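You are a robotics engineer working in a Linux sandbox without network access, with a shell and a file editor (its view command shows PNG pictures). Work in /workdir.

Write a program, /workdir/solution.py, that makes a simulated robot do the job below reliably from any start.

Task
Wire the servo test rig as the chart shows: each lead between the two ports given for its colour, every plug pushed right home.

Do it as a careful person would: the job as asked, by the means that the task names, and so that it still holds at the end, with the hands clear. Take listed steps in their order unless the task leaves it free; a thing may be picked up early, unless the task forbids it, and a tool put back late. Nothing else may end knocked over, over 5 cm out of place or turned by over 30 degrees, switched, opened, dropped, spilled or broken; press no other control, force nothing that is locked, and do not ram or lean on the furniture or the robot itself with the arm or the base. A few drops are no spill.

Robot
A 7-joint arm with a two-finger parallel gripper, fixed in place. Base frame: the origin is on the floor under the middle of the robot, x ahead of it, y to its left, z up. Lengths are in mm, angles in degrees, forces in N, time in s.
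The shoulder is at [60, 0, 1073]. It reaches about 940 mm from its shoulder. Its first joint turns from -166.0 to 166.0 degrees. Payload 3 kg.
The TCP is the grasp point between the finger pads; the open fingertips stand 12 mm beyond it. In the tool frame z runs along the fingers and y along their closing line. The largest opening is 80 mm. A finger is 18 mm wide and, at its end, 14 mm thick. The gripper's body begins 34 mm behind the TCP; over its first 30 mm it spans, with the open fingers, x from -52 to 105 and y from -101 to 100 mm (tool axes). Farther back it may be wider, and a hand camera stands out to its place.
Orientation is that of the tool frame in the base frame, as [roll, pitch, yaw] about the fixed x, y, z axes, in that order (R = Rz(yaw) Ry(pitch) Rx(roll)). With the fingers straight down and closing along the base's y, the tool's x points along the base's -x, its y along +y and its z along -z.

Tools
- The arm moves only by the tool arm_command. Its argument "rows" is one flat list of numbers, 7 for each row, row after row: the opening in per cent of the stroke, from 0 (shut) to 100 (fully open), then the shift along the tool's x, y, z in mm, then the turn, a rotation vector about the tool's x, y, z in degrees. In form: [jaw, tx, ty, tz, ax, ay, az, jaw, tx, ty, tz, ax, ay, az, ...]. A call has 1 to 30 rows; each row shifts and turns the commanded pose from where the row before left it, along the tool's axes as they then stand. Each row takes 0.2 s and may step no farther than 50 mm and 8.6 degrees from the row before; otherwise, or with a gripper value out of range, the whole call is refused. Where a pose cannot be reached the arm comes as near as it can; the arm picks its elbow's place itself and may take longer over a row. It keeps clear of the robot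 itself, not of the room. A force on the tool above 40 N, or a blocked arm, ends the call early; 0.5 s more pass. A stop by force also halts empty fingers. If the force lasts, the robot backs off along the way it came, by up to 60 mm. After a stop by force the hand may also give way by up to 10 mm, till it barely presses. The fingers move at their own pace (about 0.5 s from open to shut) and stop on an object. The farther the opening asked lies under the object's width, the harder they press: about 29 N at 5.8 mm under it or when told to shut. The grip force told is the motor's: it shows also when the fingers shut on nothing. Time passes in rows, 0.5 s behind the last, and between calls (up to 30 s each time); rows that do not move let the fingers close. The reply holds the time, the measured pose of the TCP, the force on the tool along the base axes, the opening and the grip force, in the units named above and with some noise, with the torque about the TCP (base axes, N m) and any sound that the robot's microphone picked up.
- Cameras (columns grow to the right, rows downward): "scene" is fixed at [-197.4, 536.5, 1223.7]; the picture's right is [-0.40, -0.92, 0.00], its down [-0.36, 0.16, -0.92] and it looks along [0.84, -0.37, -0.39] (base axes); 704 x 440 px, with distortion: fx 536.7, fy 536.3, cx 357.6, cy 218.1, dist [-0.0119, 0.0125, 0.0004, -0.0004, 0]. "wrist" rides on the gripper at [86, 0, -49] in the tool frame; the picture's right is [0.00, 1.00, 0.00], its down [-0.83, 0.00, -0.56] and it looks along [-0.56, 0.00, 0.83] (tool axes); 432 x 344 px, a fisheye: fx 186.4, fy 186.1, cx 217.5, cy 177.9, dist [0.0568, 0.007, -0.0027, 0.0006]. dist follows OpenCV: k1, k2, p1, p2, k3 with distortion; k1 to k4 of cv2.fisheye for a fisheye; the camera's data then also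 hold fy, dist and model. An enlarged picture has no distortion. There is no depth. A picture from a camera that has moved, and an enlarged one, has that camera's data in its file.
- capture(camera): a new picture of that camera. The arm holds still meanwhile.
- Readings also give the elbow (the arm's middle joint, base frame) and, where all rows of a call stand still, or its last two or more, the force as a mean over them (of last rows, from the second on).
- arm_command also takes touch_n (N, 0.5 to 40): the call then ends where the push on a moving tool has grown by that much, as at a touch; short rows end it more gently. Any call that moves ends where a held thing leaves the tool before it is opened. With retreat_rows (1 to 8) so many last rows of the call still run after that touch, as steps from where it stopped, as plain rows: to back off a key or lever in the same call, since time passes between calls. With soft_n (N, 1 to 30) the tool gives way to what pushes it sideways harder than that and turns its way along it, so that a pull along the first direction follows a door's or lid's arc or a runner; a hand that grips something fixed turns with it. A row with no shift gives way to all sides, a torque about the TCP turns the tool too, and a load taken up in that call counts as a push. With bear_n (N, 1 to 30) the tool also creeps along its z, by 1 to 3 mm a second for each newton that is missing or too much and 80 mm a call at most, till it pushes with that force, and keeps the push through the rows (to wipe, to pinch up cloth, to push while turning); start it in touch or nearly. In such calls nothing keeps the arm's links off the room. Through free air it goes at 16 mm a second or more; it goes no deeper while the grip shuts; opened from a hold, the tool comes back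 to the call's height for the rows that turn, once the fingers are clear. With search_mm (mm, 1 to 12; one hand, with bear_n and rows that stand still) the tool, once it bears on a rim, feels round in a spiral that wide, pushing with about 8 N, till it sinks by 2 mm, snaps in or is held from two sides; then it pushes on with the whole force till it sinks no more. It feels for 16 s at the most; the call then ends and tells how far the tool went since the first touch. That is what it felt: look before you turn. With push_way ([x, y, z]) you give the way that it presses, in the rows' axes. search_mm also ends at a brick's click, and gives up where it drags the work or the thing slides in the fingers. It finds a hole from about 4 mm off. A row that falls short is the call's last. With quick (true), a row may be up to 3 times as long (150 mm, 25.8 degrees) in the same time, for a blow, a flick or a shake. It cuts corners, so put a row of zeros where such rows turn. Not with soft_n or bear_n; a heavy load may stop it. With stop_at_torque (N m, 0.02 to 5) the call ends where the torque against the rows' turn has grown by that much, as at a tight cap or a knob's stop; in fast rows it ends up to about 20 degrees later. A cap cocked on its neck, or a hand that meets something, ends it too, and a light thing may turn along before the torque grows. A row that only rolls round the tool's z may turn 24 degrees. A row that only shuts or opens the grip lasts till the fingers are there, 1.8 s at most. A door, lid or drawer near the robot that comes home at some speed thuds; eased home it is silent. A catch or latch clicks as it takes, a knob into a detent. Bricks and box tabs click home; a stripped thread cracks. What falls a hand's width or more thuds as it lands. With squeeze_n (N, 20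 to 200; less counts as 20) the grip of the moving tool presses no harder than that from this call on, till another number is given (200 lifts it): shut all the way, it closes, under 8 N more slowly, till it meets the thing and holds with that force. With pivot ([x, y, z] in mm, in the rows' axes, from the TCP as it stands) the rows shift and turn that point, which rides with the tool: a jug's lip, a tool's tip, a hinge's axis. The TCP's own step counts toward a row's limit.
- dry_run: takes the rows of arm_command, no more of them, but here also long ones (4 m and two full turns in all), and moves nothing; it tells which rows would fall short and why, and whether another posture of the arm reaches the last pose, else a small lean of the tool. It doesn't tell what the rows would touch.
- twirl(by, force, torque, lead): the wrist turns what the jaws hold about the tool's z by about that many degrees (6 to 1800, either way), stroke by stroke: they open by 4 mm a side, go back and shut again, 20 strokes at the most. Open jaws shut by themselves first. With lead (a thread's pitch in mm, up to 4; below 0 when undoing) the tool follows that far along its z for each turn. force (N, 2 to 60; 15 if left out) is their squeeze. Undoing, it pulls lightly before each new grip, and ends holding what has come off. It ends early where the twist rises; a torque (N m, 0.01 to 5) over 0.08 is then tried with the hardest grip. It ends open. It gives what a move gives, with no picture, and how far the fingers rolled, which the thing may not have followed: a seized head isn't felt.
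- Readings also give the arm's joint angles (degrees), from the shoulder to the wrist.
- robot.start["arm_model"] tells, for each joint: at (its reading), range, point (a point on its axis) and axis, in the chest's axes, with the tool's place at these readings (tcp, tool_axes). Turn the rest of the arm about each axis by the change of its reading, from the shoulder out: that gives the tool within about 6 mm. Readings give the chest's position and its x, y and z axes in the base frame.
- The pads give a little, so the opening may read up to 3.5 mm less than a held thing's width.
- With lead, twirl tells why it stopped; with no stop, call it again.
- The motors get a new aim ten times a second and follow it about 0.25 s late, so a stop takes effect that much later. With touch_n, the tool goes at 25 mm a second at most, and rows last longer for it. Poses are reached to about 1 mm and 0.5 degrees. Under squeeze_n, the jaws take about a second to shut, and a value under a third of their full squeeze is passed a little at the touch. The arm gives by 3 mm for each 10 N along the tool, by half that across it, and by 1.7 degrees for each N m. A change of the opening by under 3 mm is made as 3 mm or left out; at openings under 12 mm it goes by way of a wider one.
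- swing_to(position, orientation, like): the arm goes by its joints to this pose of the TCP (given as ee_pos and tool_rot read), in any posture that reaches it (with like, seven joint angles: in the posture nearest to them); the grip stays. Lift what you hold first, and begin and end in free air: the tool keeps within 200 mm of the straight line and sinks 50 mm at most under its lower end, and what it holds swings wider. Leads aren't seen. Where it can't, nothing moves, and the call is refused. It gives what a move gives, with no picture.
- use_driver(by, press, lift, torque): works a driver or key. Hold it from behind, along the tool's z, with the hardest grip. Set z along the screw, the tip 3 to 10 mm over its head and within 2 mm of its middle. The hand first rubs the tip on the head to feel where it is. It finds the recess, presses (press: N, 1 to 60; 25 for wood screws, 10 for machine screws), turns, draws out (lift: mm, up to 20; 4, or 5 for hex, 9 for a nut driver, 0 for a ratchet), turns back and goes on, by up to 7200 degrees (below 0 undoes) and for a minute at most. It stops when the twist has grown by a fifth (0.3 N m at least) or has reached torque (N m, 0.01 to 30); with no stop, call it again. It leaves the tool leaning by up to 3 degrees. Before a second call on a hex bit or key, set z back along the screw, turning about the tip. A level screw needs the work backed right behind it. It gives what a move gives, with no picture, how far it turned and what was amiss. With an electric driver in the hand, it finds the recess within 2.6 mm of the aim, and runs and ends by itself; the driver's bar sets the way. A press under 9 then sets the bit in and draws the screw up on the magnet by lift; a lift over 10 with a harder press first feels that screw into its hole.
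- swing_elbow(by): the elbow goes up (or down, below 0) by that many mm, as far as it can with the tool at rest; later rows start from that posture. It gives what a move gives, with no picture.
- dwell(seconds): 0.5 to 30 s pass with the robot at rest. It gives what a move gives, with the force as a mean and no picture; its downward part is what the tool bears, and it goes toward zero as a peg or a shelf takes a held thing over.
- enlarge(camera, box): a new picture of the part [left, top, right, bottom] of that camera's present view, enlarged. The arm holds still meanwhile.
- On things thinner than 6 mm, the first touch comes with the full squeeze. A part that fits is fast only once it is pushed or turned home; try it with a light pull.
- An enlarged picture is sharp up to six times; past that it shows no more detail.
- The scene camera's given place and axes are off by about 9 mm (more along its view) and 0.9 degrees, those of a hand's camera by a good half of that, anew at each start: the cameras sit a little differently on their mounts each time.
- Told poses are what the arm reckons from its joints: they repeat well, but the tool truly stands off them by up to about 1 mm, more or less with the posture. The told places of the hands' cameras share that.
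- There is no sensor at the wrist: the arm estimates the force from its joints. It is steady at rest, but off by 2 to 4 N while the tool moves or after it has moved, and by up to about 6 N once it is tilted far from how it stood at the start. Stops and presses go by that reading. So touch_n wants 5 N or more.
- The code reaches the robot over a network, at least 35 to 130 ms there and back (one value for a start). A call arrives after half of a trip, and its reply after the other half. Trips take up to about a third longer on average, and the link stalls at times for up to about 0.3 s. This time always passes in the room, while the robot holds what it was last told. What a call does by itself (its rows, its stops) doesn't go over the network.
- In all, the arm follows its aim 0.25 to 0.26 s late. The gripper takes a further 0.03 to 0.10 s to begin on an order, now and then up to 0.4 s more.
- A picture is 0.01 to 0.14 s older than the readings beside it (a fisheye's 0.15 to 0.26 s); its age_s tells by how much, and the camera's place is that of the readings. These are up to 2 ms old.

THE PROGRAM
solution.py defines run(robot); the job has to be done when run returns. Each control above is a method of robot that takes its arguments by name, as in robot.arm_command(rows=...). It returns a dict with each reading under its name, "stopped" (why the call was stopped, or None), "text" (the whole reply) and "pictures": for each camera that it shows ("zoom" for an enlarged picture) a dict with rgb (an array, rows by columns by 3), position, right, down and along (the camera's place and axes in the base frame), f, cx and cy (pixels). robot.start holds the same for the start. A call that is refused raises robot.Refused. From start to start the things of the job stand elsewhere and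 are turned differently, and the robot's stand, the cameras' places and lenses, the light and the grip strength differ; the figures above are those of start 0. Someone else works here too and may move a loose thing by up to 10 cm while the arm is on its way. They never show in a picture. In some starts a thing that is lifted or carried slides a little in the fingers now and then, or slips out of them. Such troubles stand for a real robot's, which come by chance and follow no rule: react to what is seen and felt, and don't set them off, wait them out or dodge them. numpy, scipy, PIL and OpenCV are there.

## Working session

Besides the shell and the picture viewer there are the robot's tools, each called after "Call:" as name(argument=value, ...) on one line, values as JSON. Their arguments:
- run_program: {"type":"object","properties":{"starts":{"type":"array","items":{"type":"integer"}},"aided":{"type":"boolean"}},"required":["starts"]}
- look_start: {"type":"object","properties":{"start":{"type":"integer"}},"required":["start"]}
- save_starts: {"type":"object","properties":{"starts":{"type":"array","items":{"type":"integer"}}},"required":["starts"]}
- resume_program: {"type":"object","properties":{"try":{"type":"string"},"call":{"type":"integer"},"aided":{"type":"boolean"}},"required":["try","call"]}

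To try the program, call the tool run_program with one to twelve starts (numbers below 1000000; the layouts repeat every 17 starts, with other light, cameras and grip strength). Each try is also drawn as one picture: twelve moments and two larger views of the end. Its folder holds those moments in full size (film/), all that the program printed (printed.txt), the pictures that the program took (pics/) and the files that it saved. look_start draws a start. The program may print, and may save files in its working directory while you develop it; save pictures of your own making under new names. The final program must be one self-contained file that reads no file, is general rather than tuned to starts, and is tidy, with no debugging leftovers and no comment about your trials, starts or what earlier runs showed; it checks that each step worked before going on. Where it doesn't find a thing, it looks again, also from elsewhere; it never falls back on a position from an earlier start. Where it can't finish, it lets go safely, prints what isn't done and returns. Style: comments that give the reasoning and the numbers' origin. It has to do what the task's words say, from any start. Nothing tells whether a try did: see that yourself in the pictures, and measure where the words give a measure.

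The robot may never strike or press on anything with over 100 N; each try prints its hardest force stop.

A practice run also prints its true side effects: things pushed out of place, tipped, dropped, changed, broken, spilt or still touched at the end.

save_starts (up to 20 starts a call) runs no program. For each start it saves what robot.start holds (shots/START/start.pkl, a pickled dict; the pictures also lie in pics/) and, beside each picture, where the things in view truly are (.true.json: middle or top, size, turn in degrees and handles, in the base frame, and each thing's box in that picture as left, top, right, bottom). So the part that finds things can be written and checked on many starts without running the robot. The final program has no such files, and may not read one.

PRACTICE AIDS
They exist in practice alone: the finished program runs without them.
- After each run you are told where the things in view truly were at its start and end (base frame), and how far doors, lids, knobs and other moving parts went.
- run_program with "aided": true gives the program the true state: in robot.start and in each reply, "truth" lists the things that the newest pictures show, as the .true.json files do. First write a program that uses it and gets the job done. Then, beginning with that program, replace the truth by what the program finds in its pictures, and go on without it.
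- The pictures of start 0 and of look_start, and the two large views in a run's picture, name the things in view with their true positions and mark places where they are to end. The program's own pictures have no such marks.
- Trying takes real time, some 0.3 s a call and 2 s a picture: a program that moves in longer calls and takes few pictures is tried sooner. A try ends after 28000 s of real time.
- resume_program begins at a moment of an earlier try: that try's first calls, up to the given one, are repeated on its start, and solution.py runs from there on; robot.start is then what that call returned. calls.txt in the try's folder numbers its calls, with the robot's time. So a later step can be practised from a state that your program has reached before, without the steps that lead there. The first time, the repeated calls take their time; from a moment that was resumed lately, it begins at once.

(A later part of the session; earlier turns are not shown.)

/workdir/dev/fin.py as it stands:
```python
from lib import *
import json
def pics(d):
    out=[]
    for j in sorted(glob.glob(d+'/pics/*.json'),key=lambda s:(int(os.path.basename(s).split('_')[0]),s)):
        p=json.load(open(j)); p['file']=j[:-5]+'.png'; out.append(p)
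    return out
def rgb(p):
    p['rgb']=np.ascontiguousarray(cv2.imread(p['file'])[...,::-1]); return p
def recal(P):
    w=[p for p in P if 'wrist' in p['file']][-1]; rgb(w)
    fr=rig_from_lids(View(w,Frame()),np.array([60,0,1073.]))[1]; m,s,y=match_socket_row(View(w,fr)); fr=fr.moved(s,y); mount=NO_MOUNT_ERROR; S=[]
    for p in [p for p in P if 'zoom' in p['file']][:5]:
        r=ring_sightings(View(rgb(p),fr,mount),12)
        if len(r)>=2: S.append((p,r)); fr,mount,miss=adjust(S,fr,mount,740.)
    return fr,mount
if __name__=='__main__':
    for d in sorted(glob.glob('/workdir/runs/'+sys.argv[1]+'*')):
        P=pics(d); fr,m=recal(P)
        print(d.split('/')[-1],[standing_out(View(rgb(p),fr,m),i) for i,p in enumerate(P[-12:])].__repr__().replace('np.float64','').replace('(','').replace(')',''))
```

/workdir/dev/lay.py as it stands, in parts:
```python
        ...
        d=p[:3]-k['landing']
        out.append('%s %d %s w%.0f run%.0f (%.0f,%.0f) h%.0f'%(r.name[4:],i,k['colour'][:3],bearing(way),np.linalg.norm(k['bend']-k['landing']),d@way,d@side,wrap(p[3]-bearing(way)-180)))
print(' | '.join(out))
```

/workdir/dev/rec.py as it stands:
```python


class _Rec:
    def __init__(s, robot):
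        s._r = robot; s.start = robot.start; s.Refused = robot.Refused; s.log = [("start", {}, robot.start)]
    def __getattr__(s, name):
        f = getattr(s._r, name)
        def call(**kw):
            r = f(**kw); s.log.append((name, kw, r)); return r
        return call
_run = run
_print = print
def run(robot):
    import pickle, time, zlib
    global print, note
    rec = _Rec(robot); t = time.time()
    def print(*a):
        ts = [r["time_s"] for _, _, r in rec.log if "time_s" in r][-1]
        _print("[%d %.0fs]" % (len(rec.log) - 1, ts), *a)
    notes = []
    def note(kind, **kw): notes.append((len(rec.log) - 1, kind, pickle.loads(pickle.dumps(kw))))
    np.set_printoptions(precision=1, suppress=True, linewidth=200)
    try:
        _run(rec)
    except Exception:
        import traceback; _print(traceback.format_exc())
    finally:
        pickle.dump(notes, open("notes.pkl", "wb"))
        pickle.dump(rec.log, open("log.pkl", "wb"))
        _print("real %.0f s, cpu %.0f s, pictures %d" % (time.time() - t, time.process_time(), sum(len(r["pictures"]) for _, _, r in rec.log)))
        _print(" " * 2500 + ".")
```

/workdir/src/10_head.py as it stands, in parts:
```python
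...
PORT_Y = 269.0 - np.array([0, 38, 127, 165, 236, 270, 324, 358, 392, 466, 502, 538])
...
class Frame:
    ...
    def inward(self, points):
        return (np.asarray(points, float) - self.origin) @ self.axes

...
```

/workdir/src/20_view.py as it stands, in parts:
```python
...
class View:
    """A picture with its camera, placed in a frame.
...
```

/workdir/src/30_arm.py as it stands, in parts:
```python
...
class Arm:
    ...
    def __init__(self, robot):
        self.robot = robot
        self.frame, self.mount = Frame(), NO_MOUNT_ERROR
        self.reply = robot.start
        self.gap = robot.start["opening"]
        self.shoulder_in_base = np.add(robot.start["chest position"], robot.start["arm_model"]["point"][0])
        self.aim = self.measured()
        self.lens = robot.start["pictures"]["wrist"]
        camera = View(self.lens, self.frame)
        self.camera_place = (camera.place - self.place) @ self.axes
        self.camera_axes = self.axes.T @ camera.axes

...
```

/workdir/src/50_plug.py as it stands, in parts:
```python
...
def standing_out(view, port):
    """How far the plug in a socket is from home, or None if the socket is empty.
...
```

```bash
cd /workdir; cat runs/033_start51006/printed.txt | cut -c1-250; cat runs/030_start51007/printed.txt; sed -n 170,235p runs/030_start51007/calls.txt | tr '\n' ';'; ls runs/030_start51007/pics/*.png | sed 's/.*\///' | sort -n | tr '\n' ' ' | cut -c1-1500
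```

```text
[1 946s] search [2.6 3.  3.1] [-11.2   1.8  -0.9] None None
[2 948s] bear [4.  2.5 3. ] [-28.8  17.8   5.2] None None
[3 965s] search [4.5 3.7 3.3] [-10.8   3.3  -1.1] None None
[4 968s] bear [4.6 3.6 3.3] [-29.1   7.1   8.6] None None
[4 968s] hand [ -24.5 -265.3   49.1   -4.9    3.1] roll -9.442693211788871
[6 970s] hand [ -44.5 -265.3   89.1   -4.9    3.1] roll -0.1996049403307935 [-0.2  1.1 -1.4] None
[8 972s] out 11 4.75
[11 976s] regrip 11.0
[12 978s] bear [ 2.4  0.4 -0.3] [-20.1  11.9   5.2] snap stopped in row 7: the force on the tool passed its limit at 40 N (the readings are from after the stop); the commanded pose is now the measured one
[16 983s] out 11 1.25
[16 983s] {11}
real 46 s, cpu 0 s, pictures 3
                                                                                                                                                                                                                                                          
1008 s: a white plug is to come out of METER COM again.
1332 s: a white plug is to come out of IN + again.
1542 s: a white plug is to come out of IN + again.
1754 s: a white plug is to come out of IN + again.
1985 s: a white plug is to come out of IN + again.
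Not done: the white lead (METER COM to IN +).
170 428.0 s enlarge;171 429.8 s arm_command;172 429.8 s enlarge;173 435.5 s arm_command;174 435.6 s enlarge;175 437.4 s arm_command;176 437.4 s enlarge;177 439.2 s arm_command;178 439.2 s enlarge;179 443.6 s arm_command;180 443.6 s enlarge;181 445.4 s arm_command;182 445.5 s enlarge;183 447.2 s arm_command;184 447.3 s enlarge;185 451.5 s arm_command;186 451.6 s enlarge;187 453.3 s arm_command;188 453.4 s enlarge;189 455.2 s arm_command;190 455.2 s enlarge;191 461.2 s arm_command;192 462.6 s arm_command;193 464.1 s arm_command;194 465.1 s arm_command;195 468.9 s arm_command;196 480.5 s arm_command;197 480.5 s enlarge;198 483.5 s arm_command;199 487.7 s arm_command;200 489.4 s arm_command;201 490.8 s arm_command;202 492.1 s arm_command;203 492.2 s enlarge;204 493.6 s arm_command;205 496.3 s arm_command;206 497.5 s arm_command;207 500.1 s arm_command;208 514.7 s arm_command;209 515.7 s arm_command;210 516.9 s arm_command;211 518.2 s arm_command;212 518.3 s enlarge;213 519.6 s arm_command;214 522.4 s arm_command;215 523.4 s arm_command;216 525.9 s arm_command;217 542.7 s arm_command;218 544.8 s arm_command;219 546.0 s arm_command;220 547.3 s arm_command;221 547.4 s enlarge;222 548.7 s arm_command;223 551.5 s arm_command;224 552.5 s arm_command;225 555.0 s arm_command;226 571.8 s arm_command;227 573.5 s arm_command;228 574.7 s arm_command;229 576.0 s arm_command;230 576.1 s enlarge;231 578.9 s arm_command;232 579.0 s enlarge;233 583.1 s arm_command;234 583.1 s enlarge;235 587.2 s arm_command;000_scene.png 000_wrist.png 002_wrist.png 005_zoom.png 007_zoom.png 010_zoom.png 012_zoom.png 015_zoom.png 017_zoom.png 018_zoom.png 021_zoom.png 024_zoom.png 027_zoom.png 030_zoom.png 032_zoom.png 034_zoom.png 045_zoom.png 053_zoom.png 066_zoom.png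 076_zoom.png 078_zoom.png 080_zoom.png 083_zoom.png 085_zoom.png 087_zoom.png 090_zoom.png 092_zoom.png 101_zoom.png 108_zoom.png 110_zoom.png 112_zoom.png 115_zoom.png 117_zoom.png 119_zoom.png 129_zoom.png 134_zoom.png 140_zoom.png 142_zoom.png 145_zoom.png 147_zoom.png 149_zoom.png 157_zoom.png 164_zoom.png 166_zoom.png 168_zoom.png 170_zoom.png 173_zoom.png 175_zoom.png 177_zoom.png 186_zoom.png 191_zoom.png 197_zoom.png 199_zoom.png 201_zoom.png 203_zoom.png 205_zoom.png 208_zoom.png 210_zoom.png 212_zoom.png 214_zoom.png 216_zoom.png 218_zoom.png 220_zoom.png 222_zoom.png 224_zoom.png 232_zoom.png 239_zoom.png 249_zoom.png 259_zoom.png 269_zoom.png 271_zoom.png 273_zoom.png 275_zoom.png 277_zoom.png 279_zoom.png 281_zoom.png 290_zoom.png 296_zoom.png 303_zoom.png 305_zoom.png 307_zoom.png 309_zoom.png 311_zoom.png 318_zoom.png 325_zoom.png 327_zoom.png 329_zoom.png 331_zoom.png 333_zoom.png 335_zoom.png 337_zoom.png 339_zoom.png 341_zoom.png 350_zoom.png 356_zoom.png 362_zoom.png 364_zoom.png 366_zoom.png 368_zoom.png 370_zoom.png 378_zoom.png 384_zoom.png 386_zoom.png 388_zoom.png 390_zoom.png 392_zoom.png 394_zoom.png 396_zoom.png 405_zoom.png 410_zoom.png 416_zoom.png 418_zoom.png 420_zoom.png 422_zoom.png 424_zoom.png 43
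```

```bash
cd /workdir; python3 -c "
import cv2,numpy as np
ns=[21,24,197,199,201,203,205,208,210,212,214,216,218,220,222,224,232,239,269,271]
im=[]
for n in ns:
    a=cv2.resize(cv2.imread('runs/030_start51007/pics/%03d_zoom.png'%n),(400,320))[::-1,::-1].copy(); cv2.putText(a,str(n),(5,25),0,0.8,(0,0,255),2); im.append(a)
cv2.imwrite('v/a.png',np.vstack([np.hstack(im[i:i+5]) for i in range(0,20,5)]))"
```

```text
(no output)
```

View /workdir/v/a.png

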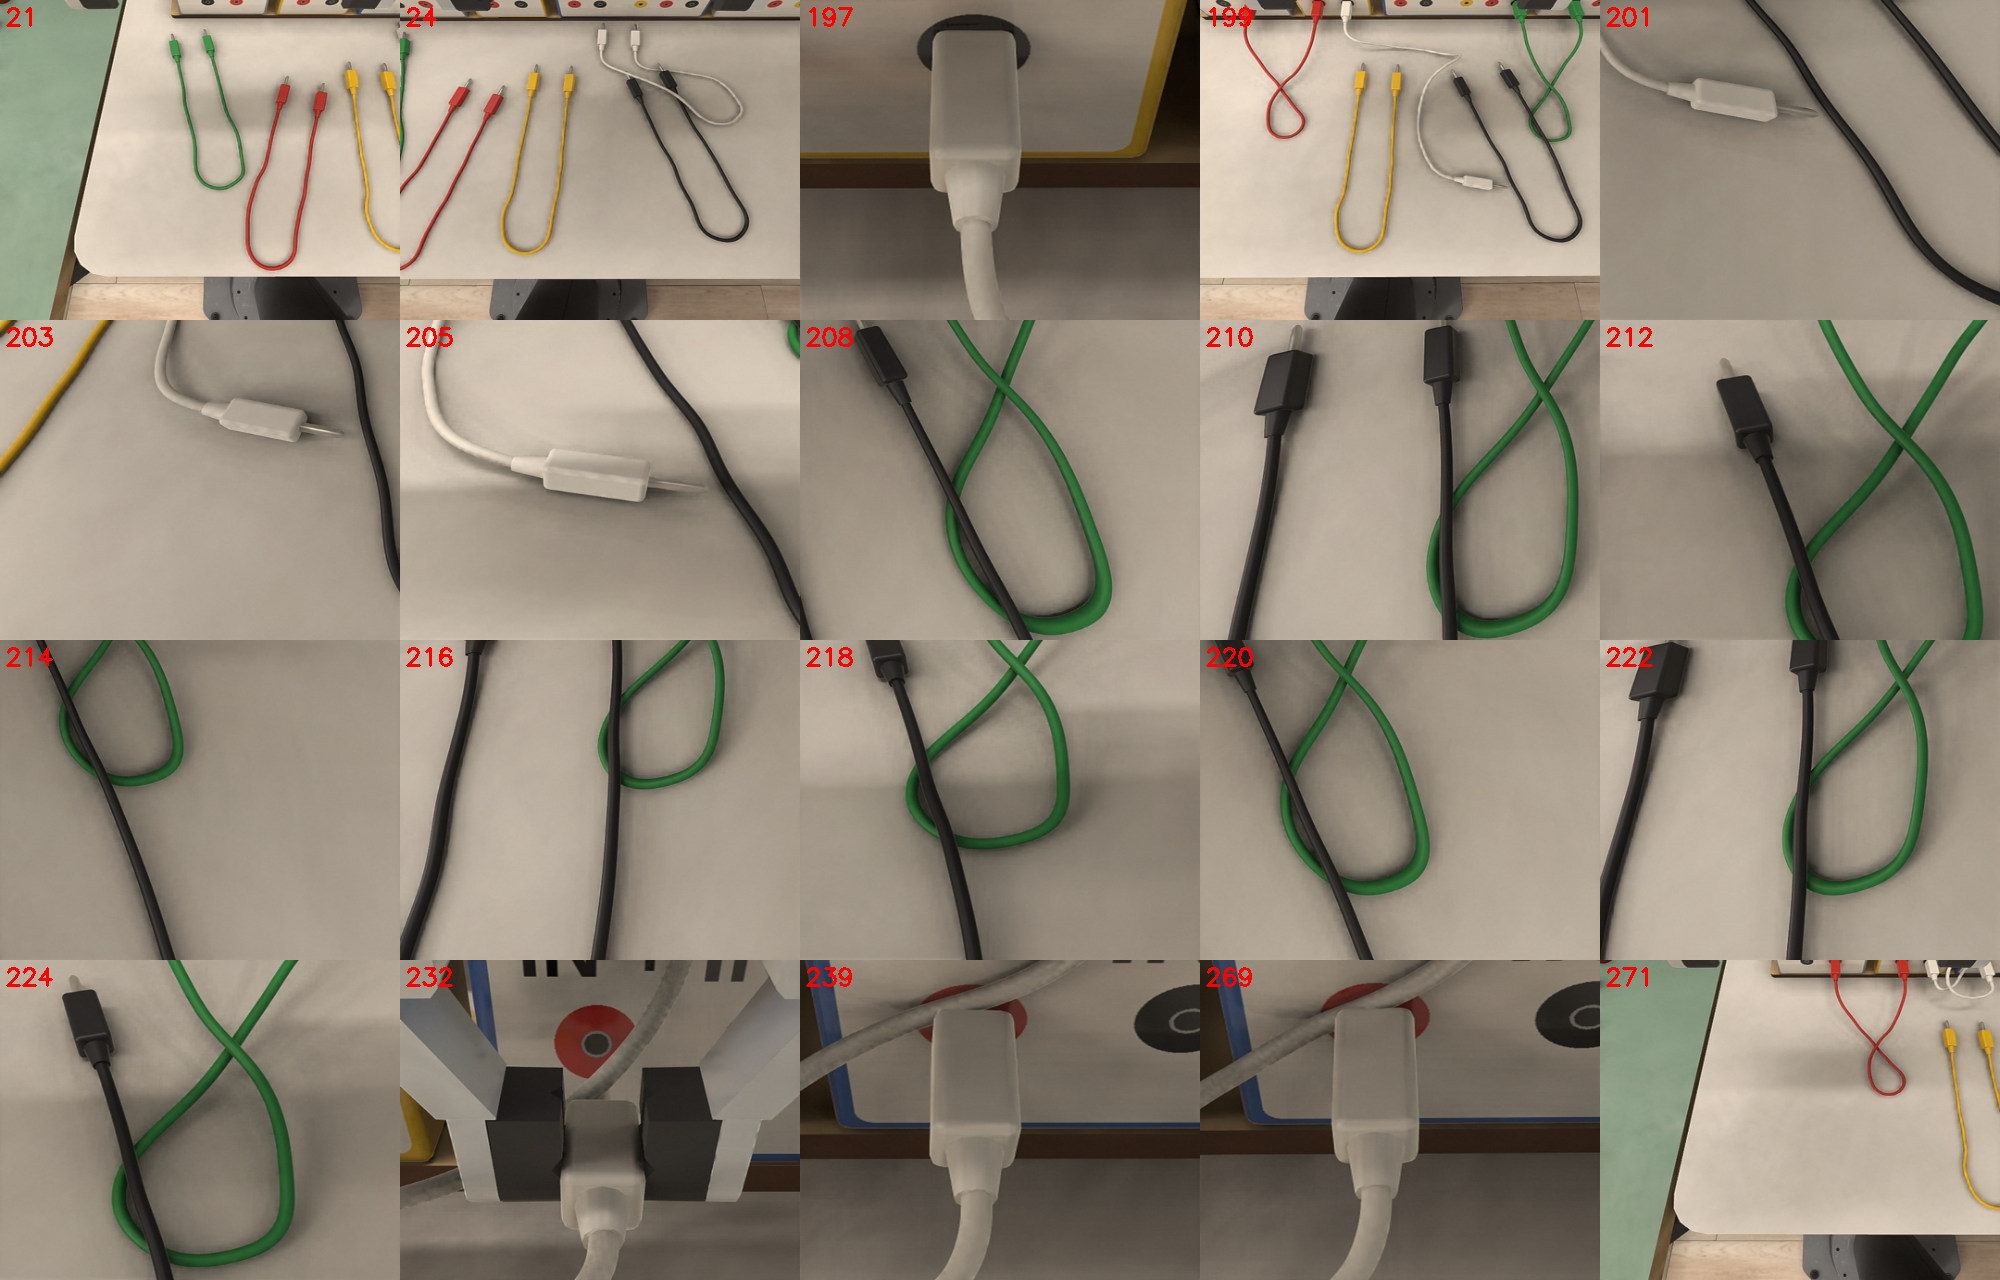

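```bash
cd /workdir; python3 dev/resume2.py '
job.filled={1,2,3,4,8,9}
for c,h,t in (([-200,70,250],0,10),([-200,190,200],-30,15),([-200,-50,200],30,15)):
    job.look_from(arm.viewpoint(c,h,t))
    arm.zoom(level_grid([-130,40],[-40,180],60))
' 030_start51007 51007
```

```text
(no output)
```

Call:
resume_program(try="030_start51007", call=230)

```text
start 51007: the program ran to its end; ended at 583 s after 6 calls; force stops 0; side effects: none; picture: runs/034_start51007/film.png
truly, at the start (base frame, mm): green test lead middle [433.0, 177.0, 742.0]; green test plug middle [556.0, 227.0, 746.0], turned -78.0 degrees; green test plug middle [566.0, 182.0, 746.0], turned -78.0 degrees; red test lead middle [346.0, 97.0, 742.0]; red test plug middle [476.0, 85.0, 746.0], turned -105.0 degrees; red test plug middle [464.0, 41.0, 746.0], turned -105.0 degrees; yellow test lead middle [368.0, -19.0, 742.0]; yellow test plug middle [501.0, -4.0, 746.0], turned -93.0 degrees; yellow test plug middle [498.0, -49.0, 746.0], turned -93.0 degrees; black test lead middle [375.0, -193.0, 742.0]; black test plug middle [490.0, -131.0, 746.0], turned -72.0 degrees; black test plug middle [504.0, -175.0, 746.0], turned -72.0 degrees; white test lead middle [494.0, -184.0, 745.0]; white test plug middle [584.0, -92.0, 746.0], turned -93.0 degrees; white test plug middle [581.0, -138.0, 746.0], turned -93.0 degrees; blue test lead middle [428.0, -465.0, 741.0]
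truly, at the end (base frame, mm): green test lead middle [490.0, -241.0, 758.0]; green test plug middle [611.0, -285.0, 783.0], turned -90.0 degrees; green test plug middle [610.0, -211.0, 783.0], turned -90.0 degrees; red test lead middle [493.0, 92.0, 759.0]; red test plug middle [610.0, 54.0, 783.0], turned -90.0 degrees; red test plug middle [610.0, 143.0, 783.0], turned -90.0 degrees; yellow test lead middle [368.0, -19.0, 742.0]; yellow test plug middle [501.0, -4.0, 746.0], turned -93.0 degrees; yellow test plug middle [498.0, -49.0, 746.0], turned -93.0 degrees; black test lead middle [373.0, -197.0, 743.0]; black test plug middle [490.0, -131.0, 746.0], turned -72.0 degrees; black test plug middle [503.0, -193.0, 747.0], turned -74.0 degrees; white test lead middle [594.0, -28.0, 810.0]; white test plug middle [608.0, -55.0, 783.0], turned 90.0 degrees; white test plug middle [610.0, 16.0, 783.0], turned -89.0 degrees; blue test lead middle [428.0, -465.0, 741.0]
                                                                                                                                                                                                                                                                                                                                                                                                                                                                                                                                                                                                                                                                                                                                                                                                                                                                                                                                                                                                                                                                                                                                                                                                                                                                                                                                                                                                                                                                   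                                                                                                                                                                                                                                                                                                                                                                                                                                                                                                                                                                                                                                                                                                                                                                                                                                                                                                                                                                                                                                                                                                                               .
```

```bash
cd /workdir; cat > dev/mont.py <<'E'
import cv2,numpy as np,glob,sys,os
fs=sorted(glob.glob('/workdir/runs/%s*/pics/*_zoom.png'%sys.argv[1]),key=lambda s:int(os.path.basename(s).split('_')[0]))
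if len(sys.argv)>3: fs=eval('fs[%s]'%sys.argv[3])
c=int(sys.argv[2]) if len(sys.argv)>2 else 3; w=1800//c; h=w*4//5
im=[]
for f in fs:
    a=cv2.resize(cv2.imread(f),(w,h),interpolation=cv2.INTER_AREA)[::-1,::-1].copy(); cv2.putText(a,os.path.basename(f)[:-9],(5,25),0,0.8,(0,0,255),2); im.append(a)
while len(im)%c: im.append(im[0]*0)
cv2.imwrite('/workdir/v/a.png',np.vstack([np.hstack(im[i:i+c]) for i in range(0,len(im),c)]))
E
python3 dev/mont.py 034
```

```text
(no output)
```

View /workdir/v/a.png

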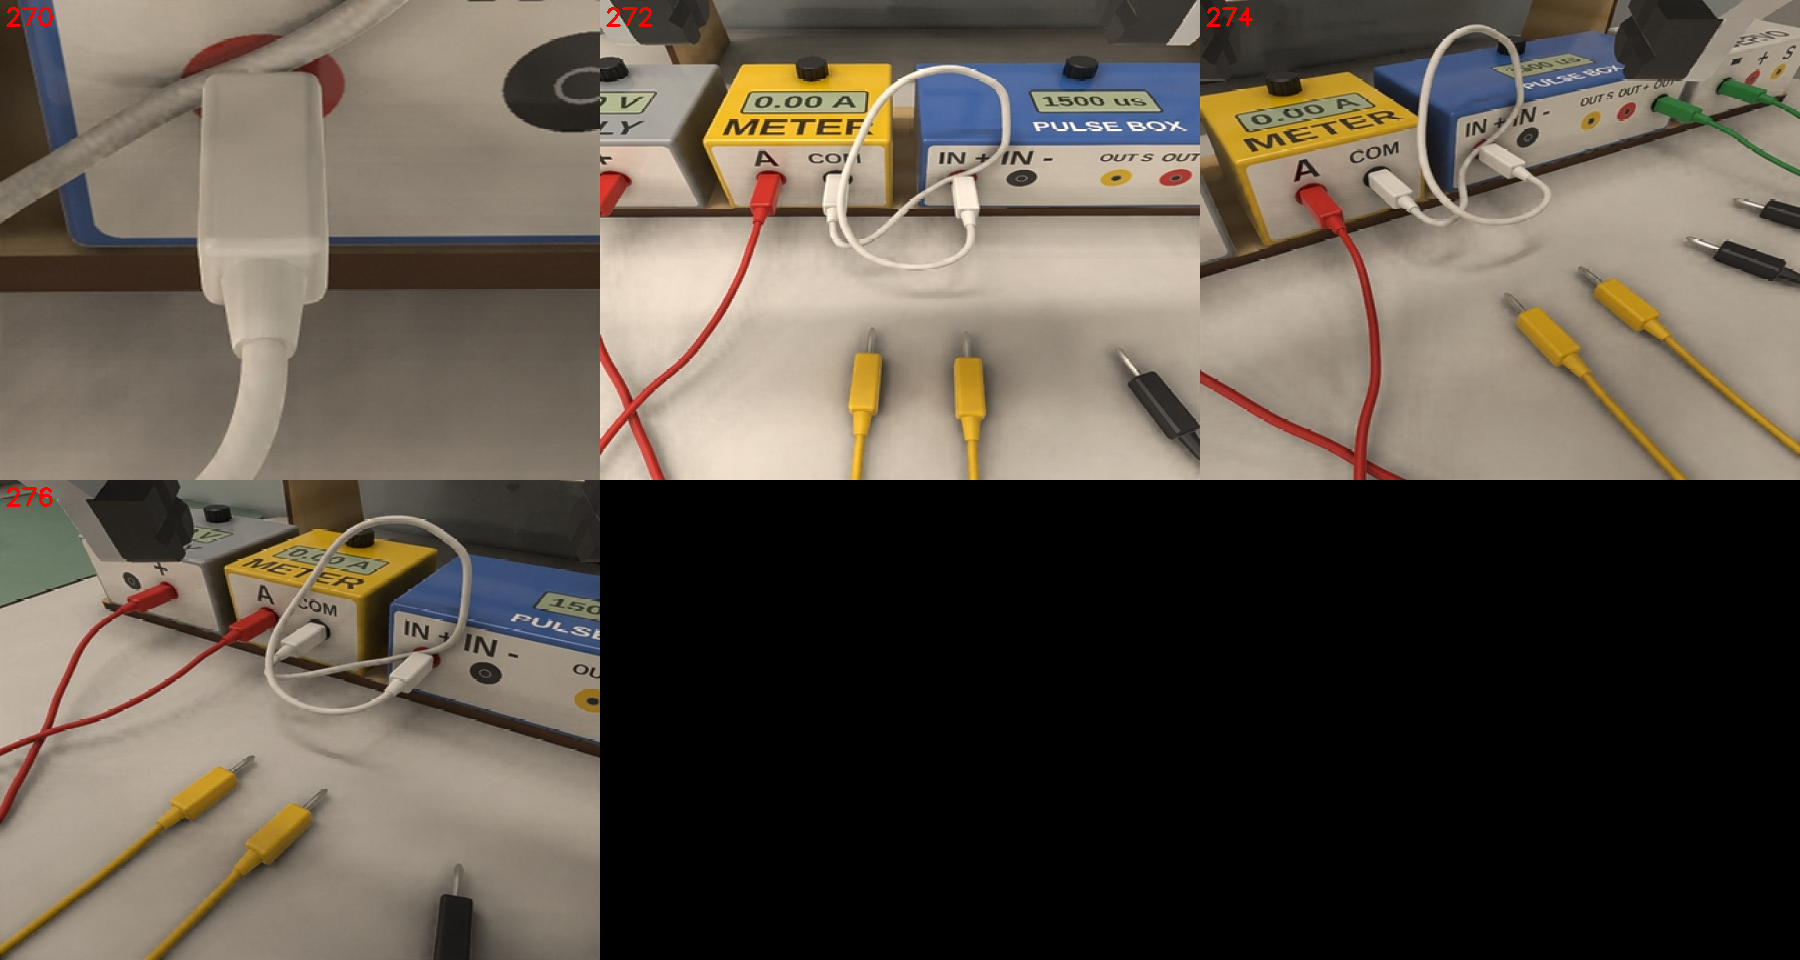

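```bash
cd /workdir/dev; sed -n '/^def colour_of/,$p' ../src/50_plug.py; cat > t.py <<'E'
from fin import *
P=pics('/workdir/runs/030_start51007'); fr,m=recal(P)
im=[]
for p in P:
    if 'zoom' not in p['file']: continue
    c=fr.inward(p['position'])
    if abs(c[0]+121)<3 and abs(c[2]-149)<3:
        port=int(np.argmin(abs(PORT_Y-c[1])))
        if port in (3,4,5):
            o=standing_out(View(rgb(p),fr,m),port); print(os.path.basename(p['file']),port,o)
            a=cv2.resize(p['rgb'][::-1,::-1,::-1],(300,240)).copy(); cv2.putText(a,'%s %d %s'%(os.path.basename(p['file'])[:-9],port,o),(5,25),0,0.7,(0,0,255),2); 
            if port!=4 or o is None: im.append(a)
while len(im)%6: im.append(im[0]*0)
cv2.imwrite('/workdir/v/a.png',np.vstack([np.hstack(im[i:i+6]) for i in range(0,len(im),6)]))
E
python3 t.py | tr '\n' ';'
```

```text
def colour_of(view, plug):
    """The colour of the plastic where the plug's body should be."""
    inner = level_grid(np.linspace(-11, 11, 9), [-3, 0, 3], 0) @ plug_axes(plug).T + plug[:3]
    rgb, white = np.median(view.sample(inner), axis=(0, 1), keepdims=True), view.white()
    for name, mask in colour_masks(rgb, white).items():
        if mask.all():
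            return name
    around = view.sample(level_grid(np.arange(-40, 41, 5), np.arange(-40, 41, 5), 0) + plug[:3])
    return "black" if rgb.mean() < 0.6 * np.median(around.mean(2)) else "white"


def find_plugs(views, colour, xs, ys, heights, most):
    """Loose plugs of one colour at the `most` likeliest spots of a part of the table:
    (pose, score), best first."""
    evidence = [Evidence(view, colour) for view in views]
    fits = [fit for spot in thick_spots(evidence, xs, ys, heights, most) for fit in plugs_at(evidence, spot)]
    return distinct([(plug, score) for plug, score in fits
                     if off_rig(on_axis(plug, [BOOT_END, PIN_TIP]), -6.0).all()
                     and any(colour_of(view, plug) == colour for view in views)])


def distinct(fits):
    """Drops each fit that overlaps a better one."""
    kept, along = [], np.linspace(-12, 12, 7)
    for plug, score in sorted(fits, key=lambda f: -f[1]):
        if all(np.linalg.norm(on_axis(plug, along)[:, None] - on_axis(other, along), axis=2).min() > 9
               for other, _ in kept):
            kept.append((plug, score))
    return kept


def ring_shift(view, port):
    """How far from its reckoned place a socket appears, going by the part of its ring that no plug hides."""
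    angles = np.radians(np.arange(165, 376, 5))
    spokes = np.c_[np.zeros(len(angles)), np.cos(angles), np.sin(angles)]
    span = np.arange(-3, 3.1, 0.15)
    shifts = level_grid(span, span, 0)[..., [2, 0, 1]].reshape(-1, 1, 3)
    blue = np.log(cv2.GaussianBlur(view.rgb[..., 2].astype(np.float32), (0, 0), 2.0) + 20)
    inside, outside = (view.sample(PORTS[port] + shifts + (RING_RADIUS + side) * spokes, blue) for side in (-0.3, 0.3))
    return shifts[np.tanh((outside - inside) / 0.5).mean(1).argmax(), 0]


def standing_out(view, port):
    """How far the plug in a socket is from home, or None if the socket is empty.
    Table, panel and ring all lie behind it, so an edge counts whichever way it steps."""
    # Measuring from the ring cancels what error is left in the camera's place.
    home, outs = seated_plug(port)[:3] + ring_shift(view, port), np.arange(-1, 14.1, 0.25)
    image = np.log(cv2.GaussianBlur(view.rgb.astype(np.float32), (0, 0), 1.0) + 20)
    places = level_grid(-outs, np.arange(-1.5, 1.6, 0.25), 0).reshape(-1, 1, 3) + home
    best = np.zeros(len(outs))
    for roll in (0, -12, 12, -25, 25, 45):
        axes = turn("x", roll)
        points, normals = outline((view.place - home) @ axes)
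        inside, outside = (view.sample(places + (points + side * normals) @ axes.T, image) for side in (-0.5, 0.5))
        step = np.abs(inside - outside).max(2)
        best = np.maximum(best, (step / (step + 0.1)).mean(1).reshape(len(outs), -1).max(1))
    standing_out.score = best.max()  # DEV
    # An outline that is really there has an edge nearly all the way round.
    return outs[best.argmax()] if best.max() > 0.58 else None

Traceback (most recent call last):
  File "/workdir/dev/t.py", line 1, in <module>
    from fin import *
  File "/workdir/dev/fin.py", line 1, in <module>
    from lib import *
  File "/workdir/dev/lib.py", line 2, in <module>
    sys.path.insert(0,'/workdir/dev'); from mont import mont
                                       ^^^^^^^^^^^^^^^^^^^^^
  File "/workdir/dev/mont.py", line 2, in <module>
    fs=sorted(glob.glob('/workdir/runs/%s*/pics/*_zoom.png'%sys.argv[1]),key=lambda s:int(os.path.basename(s).split('_')[0]))
                                                            ~~~~~~~~^^^
IndexError: list index out of range
```

View /workdir/v/a.png

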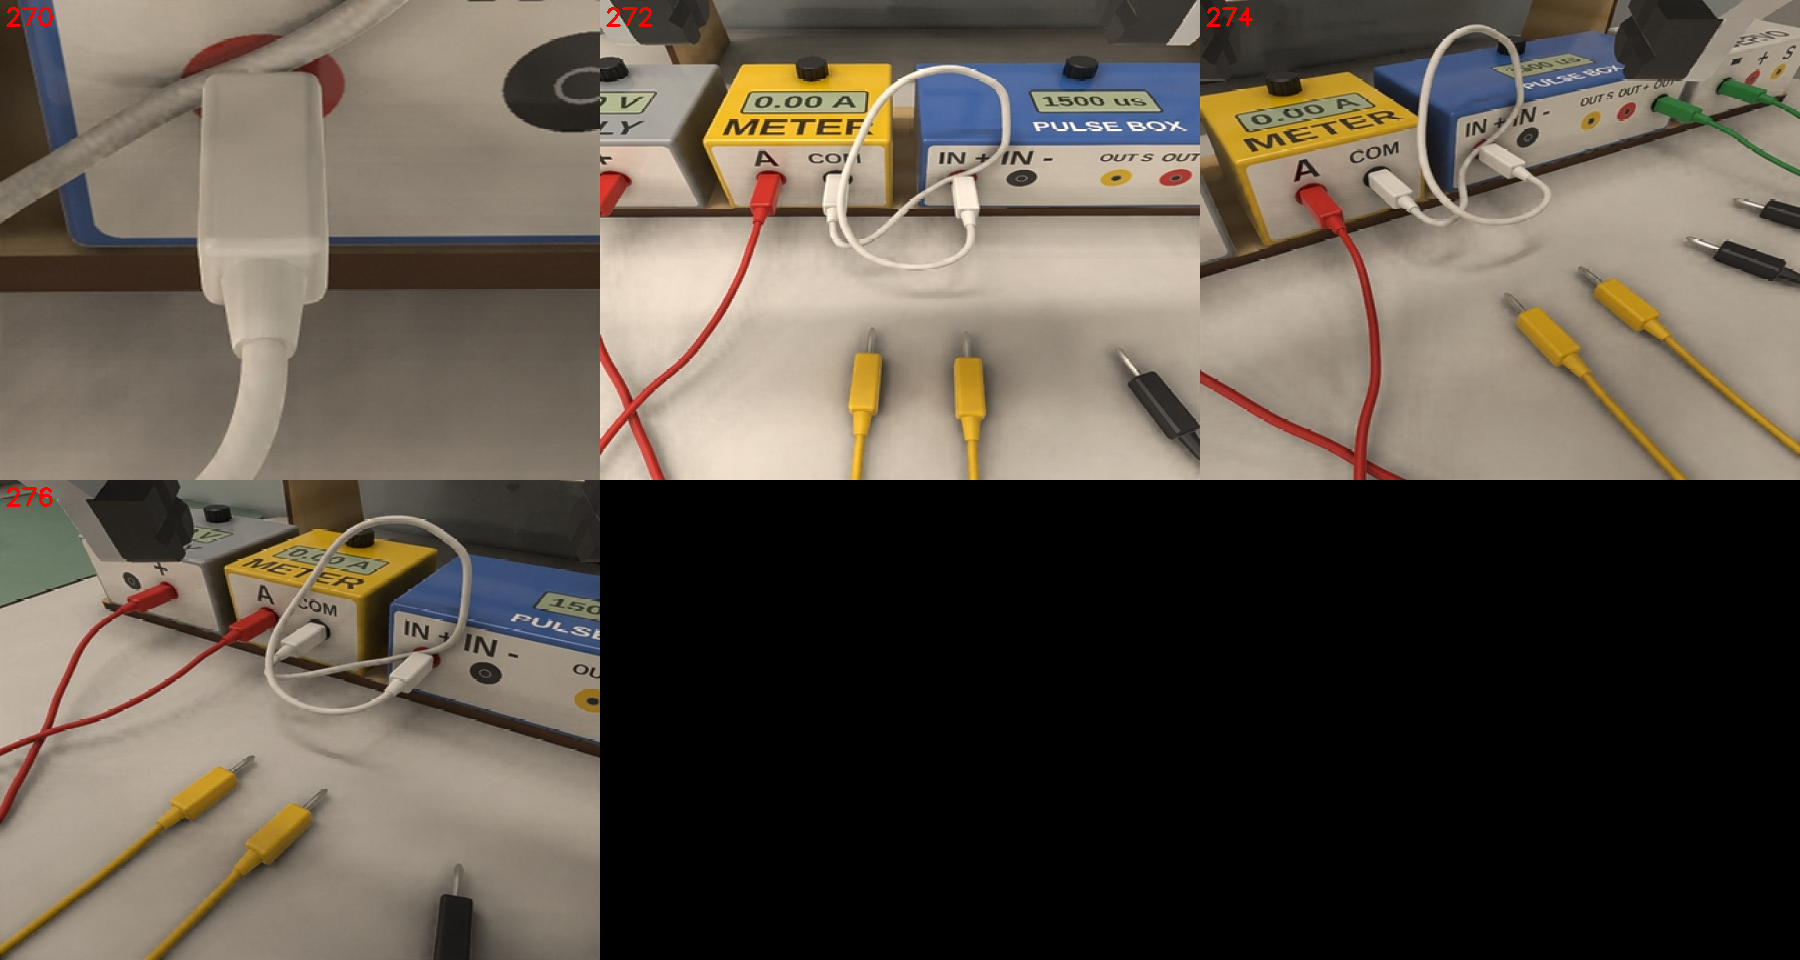

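```bash
cd /workdir/dev; mv mont.py zooms.py; grep -h "mont(" *.py | head -5; cat lib.py | head -20; cat ends.py
```

```text
mont(ims[:20],'/workdir/v/a.png',5,lab)
mont(ims,'/workdir/v/a.png',n,lab)
mont(ims,'/workdir/v/a.png',6,lab)
mont(ims,'/workdir/v/a.png',6,lab)
mont(ims,'/workdir/v/a.png',6,lab)
import glob,pickle,time,sys,os
sys.path.insert(0,'/workdir/dev'); from mont import mont
for _f in sorted(glob.glob('/workdir/src/*.py')): exec(compile(open(_f).read(),_f,'exec'))
np.set_printoptions(precision=1,suppress=True,linewidth=170)
def load(d):
    log=pickle.load(open(d+'/log.pkl','rb')); o,y,m=pickle.load(open(d+'/cal.pkl','rb')); fr=Frame(o,y); out=[]
    for i,(n,kw,r) in enumerate(log):
        if n in('enlarge','capture'):
            v=View(list(r['pictures'].values())[0],fr,m if kw['camera']=='wrist' else NO_MOUNT_ERROR); v.i=i; v.cam=kw['camera']
            v.truth=[(t['name'].split()[0],fr.inward(t['centre']),wrap(t['yaw']+90-fr.yaw),t['tilt']) for t in r.get('truth',[]) if 'plug' in t['name']]
            v.state=st; out.append(v)
        elif 'ee_pos' in r: st=r
    return fr,m,out
def note(*a,**k): pass
class Run:
    def __init__(s,d):
        d=d if d.startswith('/') else '/workdir/runs/'+d
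        s.d=d; s.name=d.split('/')[-1].replace('_start','/'); s.log=pickle.load(open(d+'/log.pkl','rb')); s.notes=pickle.load(open(d+'/notes.pkl','rb'))
        c=[k for i,n,k in s.notes if n=='cal'][0]; s.frame=Frame(c['origin'],c['yaw']); s.mount=c['mount']
    def view(s,i):
# montage of the twelve last socket pictures of each run
import sys,glob,os,cv2,numpy as np
rows=[]
for d in sorted(glob.glob('/workdir/runs/'+sys.argv[1]+'*')):
    fs=sorted(glob.glob(d+'/pics/*zoom.png'),key=lambda s:int(os.path.basename(s).split('_')[0]))[-12:]
    row=[]
    for f in fs:
        im=cv2.imread(f); h,w=im.shape[:2]; row.append(cv2.resize(im[int(.22*h):,int(.15*w):int(.95*w)],(100,100),interpolation=cv2.INTER_AREA))
    lab=np.zeros((100,60,3),np.uint8); cv2.putText(lab,d.split('start')[-1],(2,55),0,.6,(255,255,255),1)
    rows.append(np.hstack([lab]+row))
cv2.imwrite('/workdir/v/a.png',np.vstack(rows))
```

```bash
cd /workdir/dev; cat > mont.py <<'E'
import cv2,numpy as np
def mont(ims,path,cols,labels=None):
    w=1800//cols; h=w*4//5; out=[]
    for i,a in enumerate(ims):
        a=cv2.resize(np.ascontiguousarray(a[...,::-1]),(w,h),interpolation=cv2.INTER_AREA)
        if labels: cv2.putText(a,str(labels[i]),(5,22),0,0.7,(0,0,255),2)
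        out.append(a)
    while len(out)%cols: out.append(out[0]*0)
    cv2.imwrite(path,np.vstack([np.hstack(out[i:i+cols]) for i in range(0,len(out),cols)]))
E
python3 t.py | tr '\n' ';'
```

```text
239_zoom.png 4 2.75;249_zoom.png 4 3.5;259_zoom.png 4 3.5;269_zoom.png 4 3.75;446_zoom.png 3 1.0;448_zoom.png 4 None;450_zoom.png 5 0.75;464_zoom.png 3 1.0;530_zoom.png 4 3.0;539_zoom.png 4 3.25;547_zoom.png 3 1.0;550_zoom.png 4 3.25;559_zoom.png 4 3.25;580_zoom.png 5 1.0;594_zoom.png 4 3.0;616_zoom.png 4 2.25;625_zoom.png 4 3.25;634_zoom.png 4 3.5;642_zoom.png 3 1.25;644_zoom.png 4 3.25;672_zoom.png 4 3.25;674_zoom.png 5 1.0;688_zoom.png 4 3.25;710_zoom.png 4 3.25;719_zoom.png 4 3.25;737_zoom.png 3 1.0;739_zoom.png 4 3.5;748_zoom.png 4 3.25;767_zoom.png 4 3.25;769_zoom.png 5 0.0;783_zoom.png 4 3.0;809_zoom.png 4 3.25;835_zoom.png 3 1.0;837_zoom.png 4 3.25;856_zoom.png 4 3.25;865_zoom.png 4 3.25;867_zoom.png 5 1.0;881_zoom.png 4 3.25;905_zoom.png 4 3.25;930_zoom.png 3 0.75;932_zoom.png 4 3.0;951_zoom.png 4 3.5;962_zoom.png 5 0.25;
```

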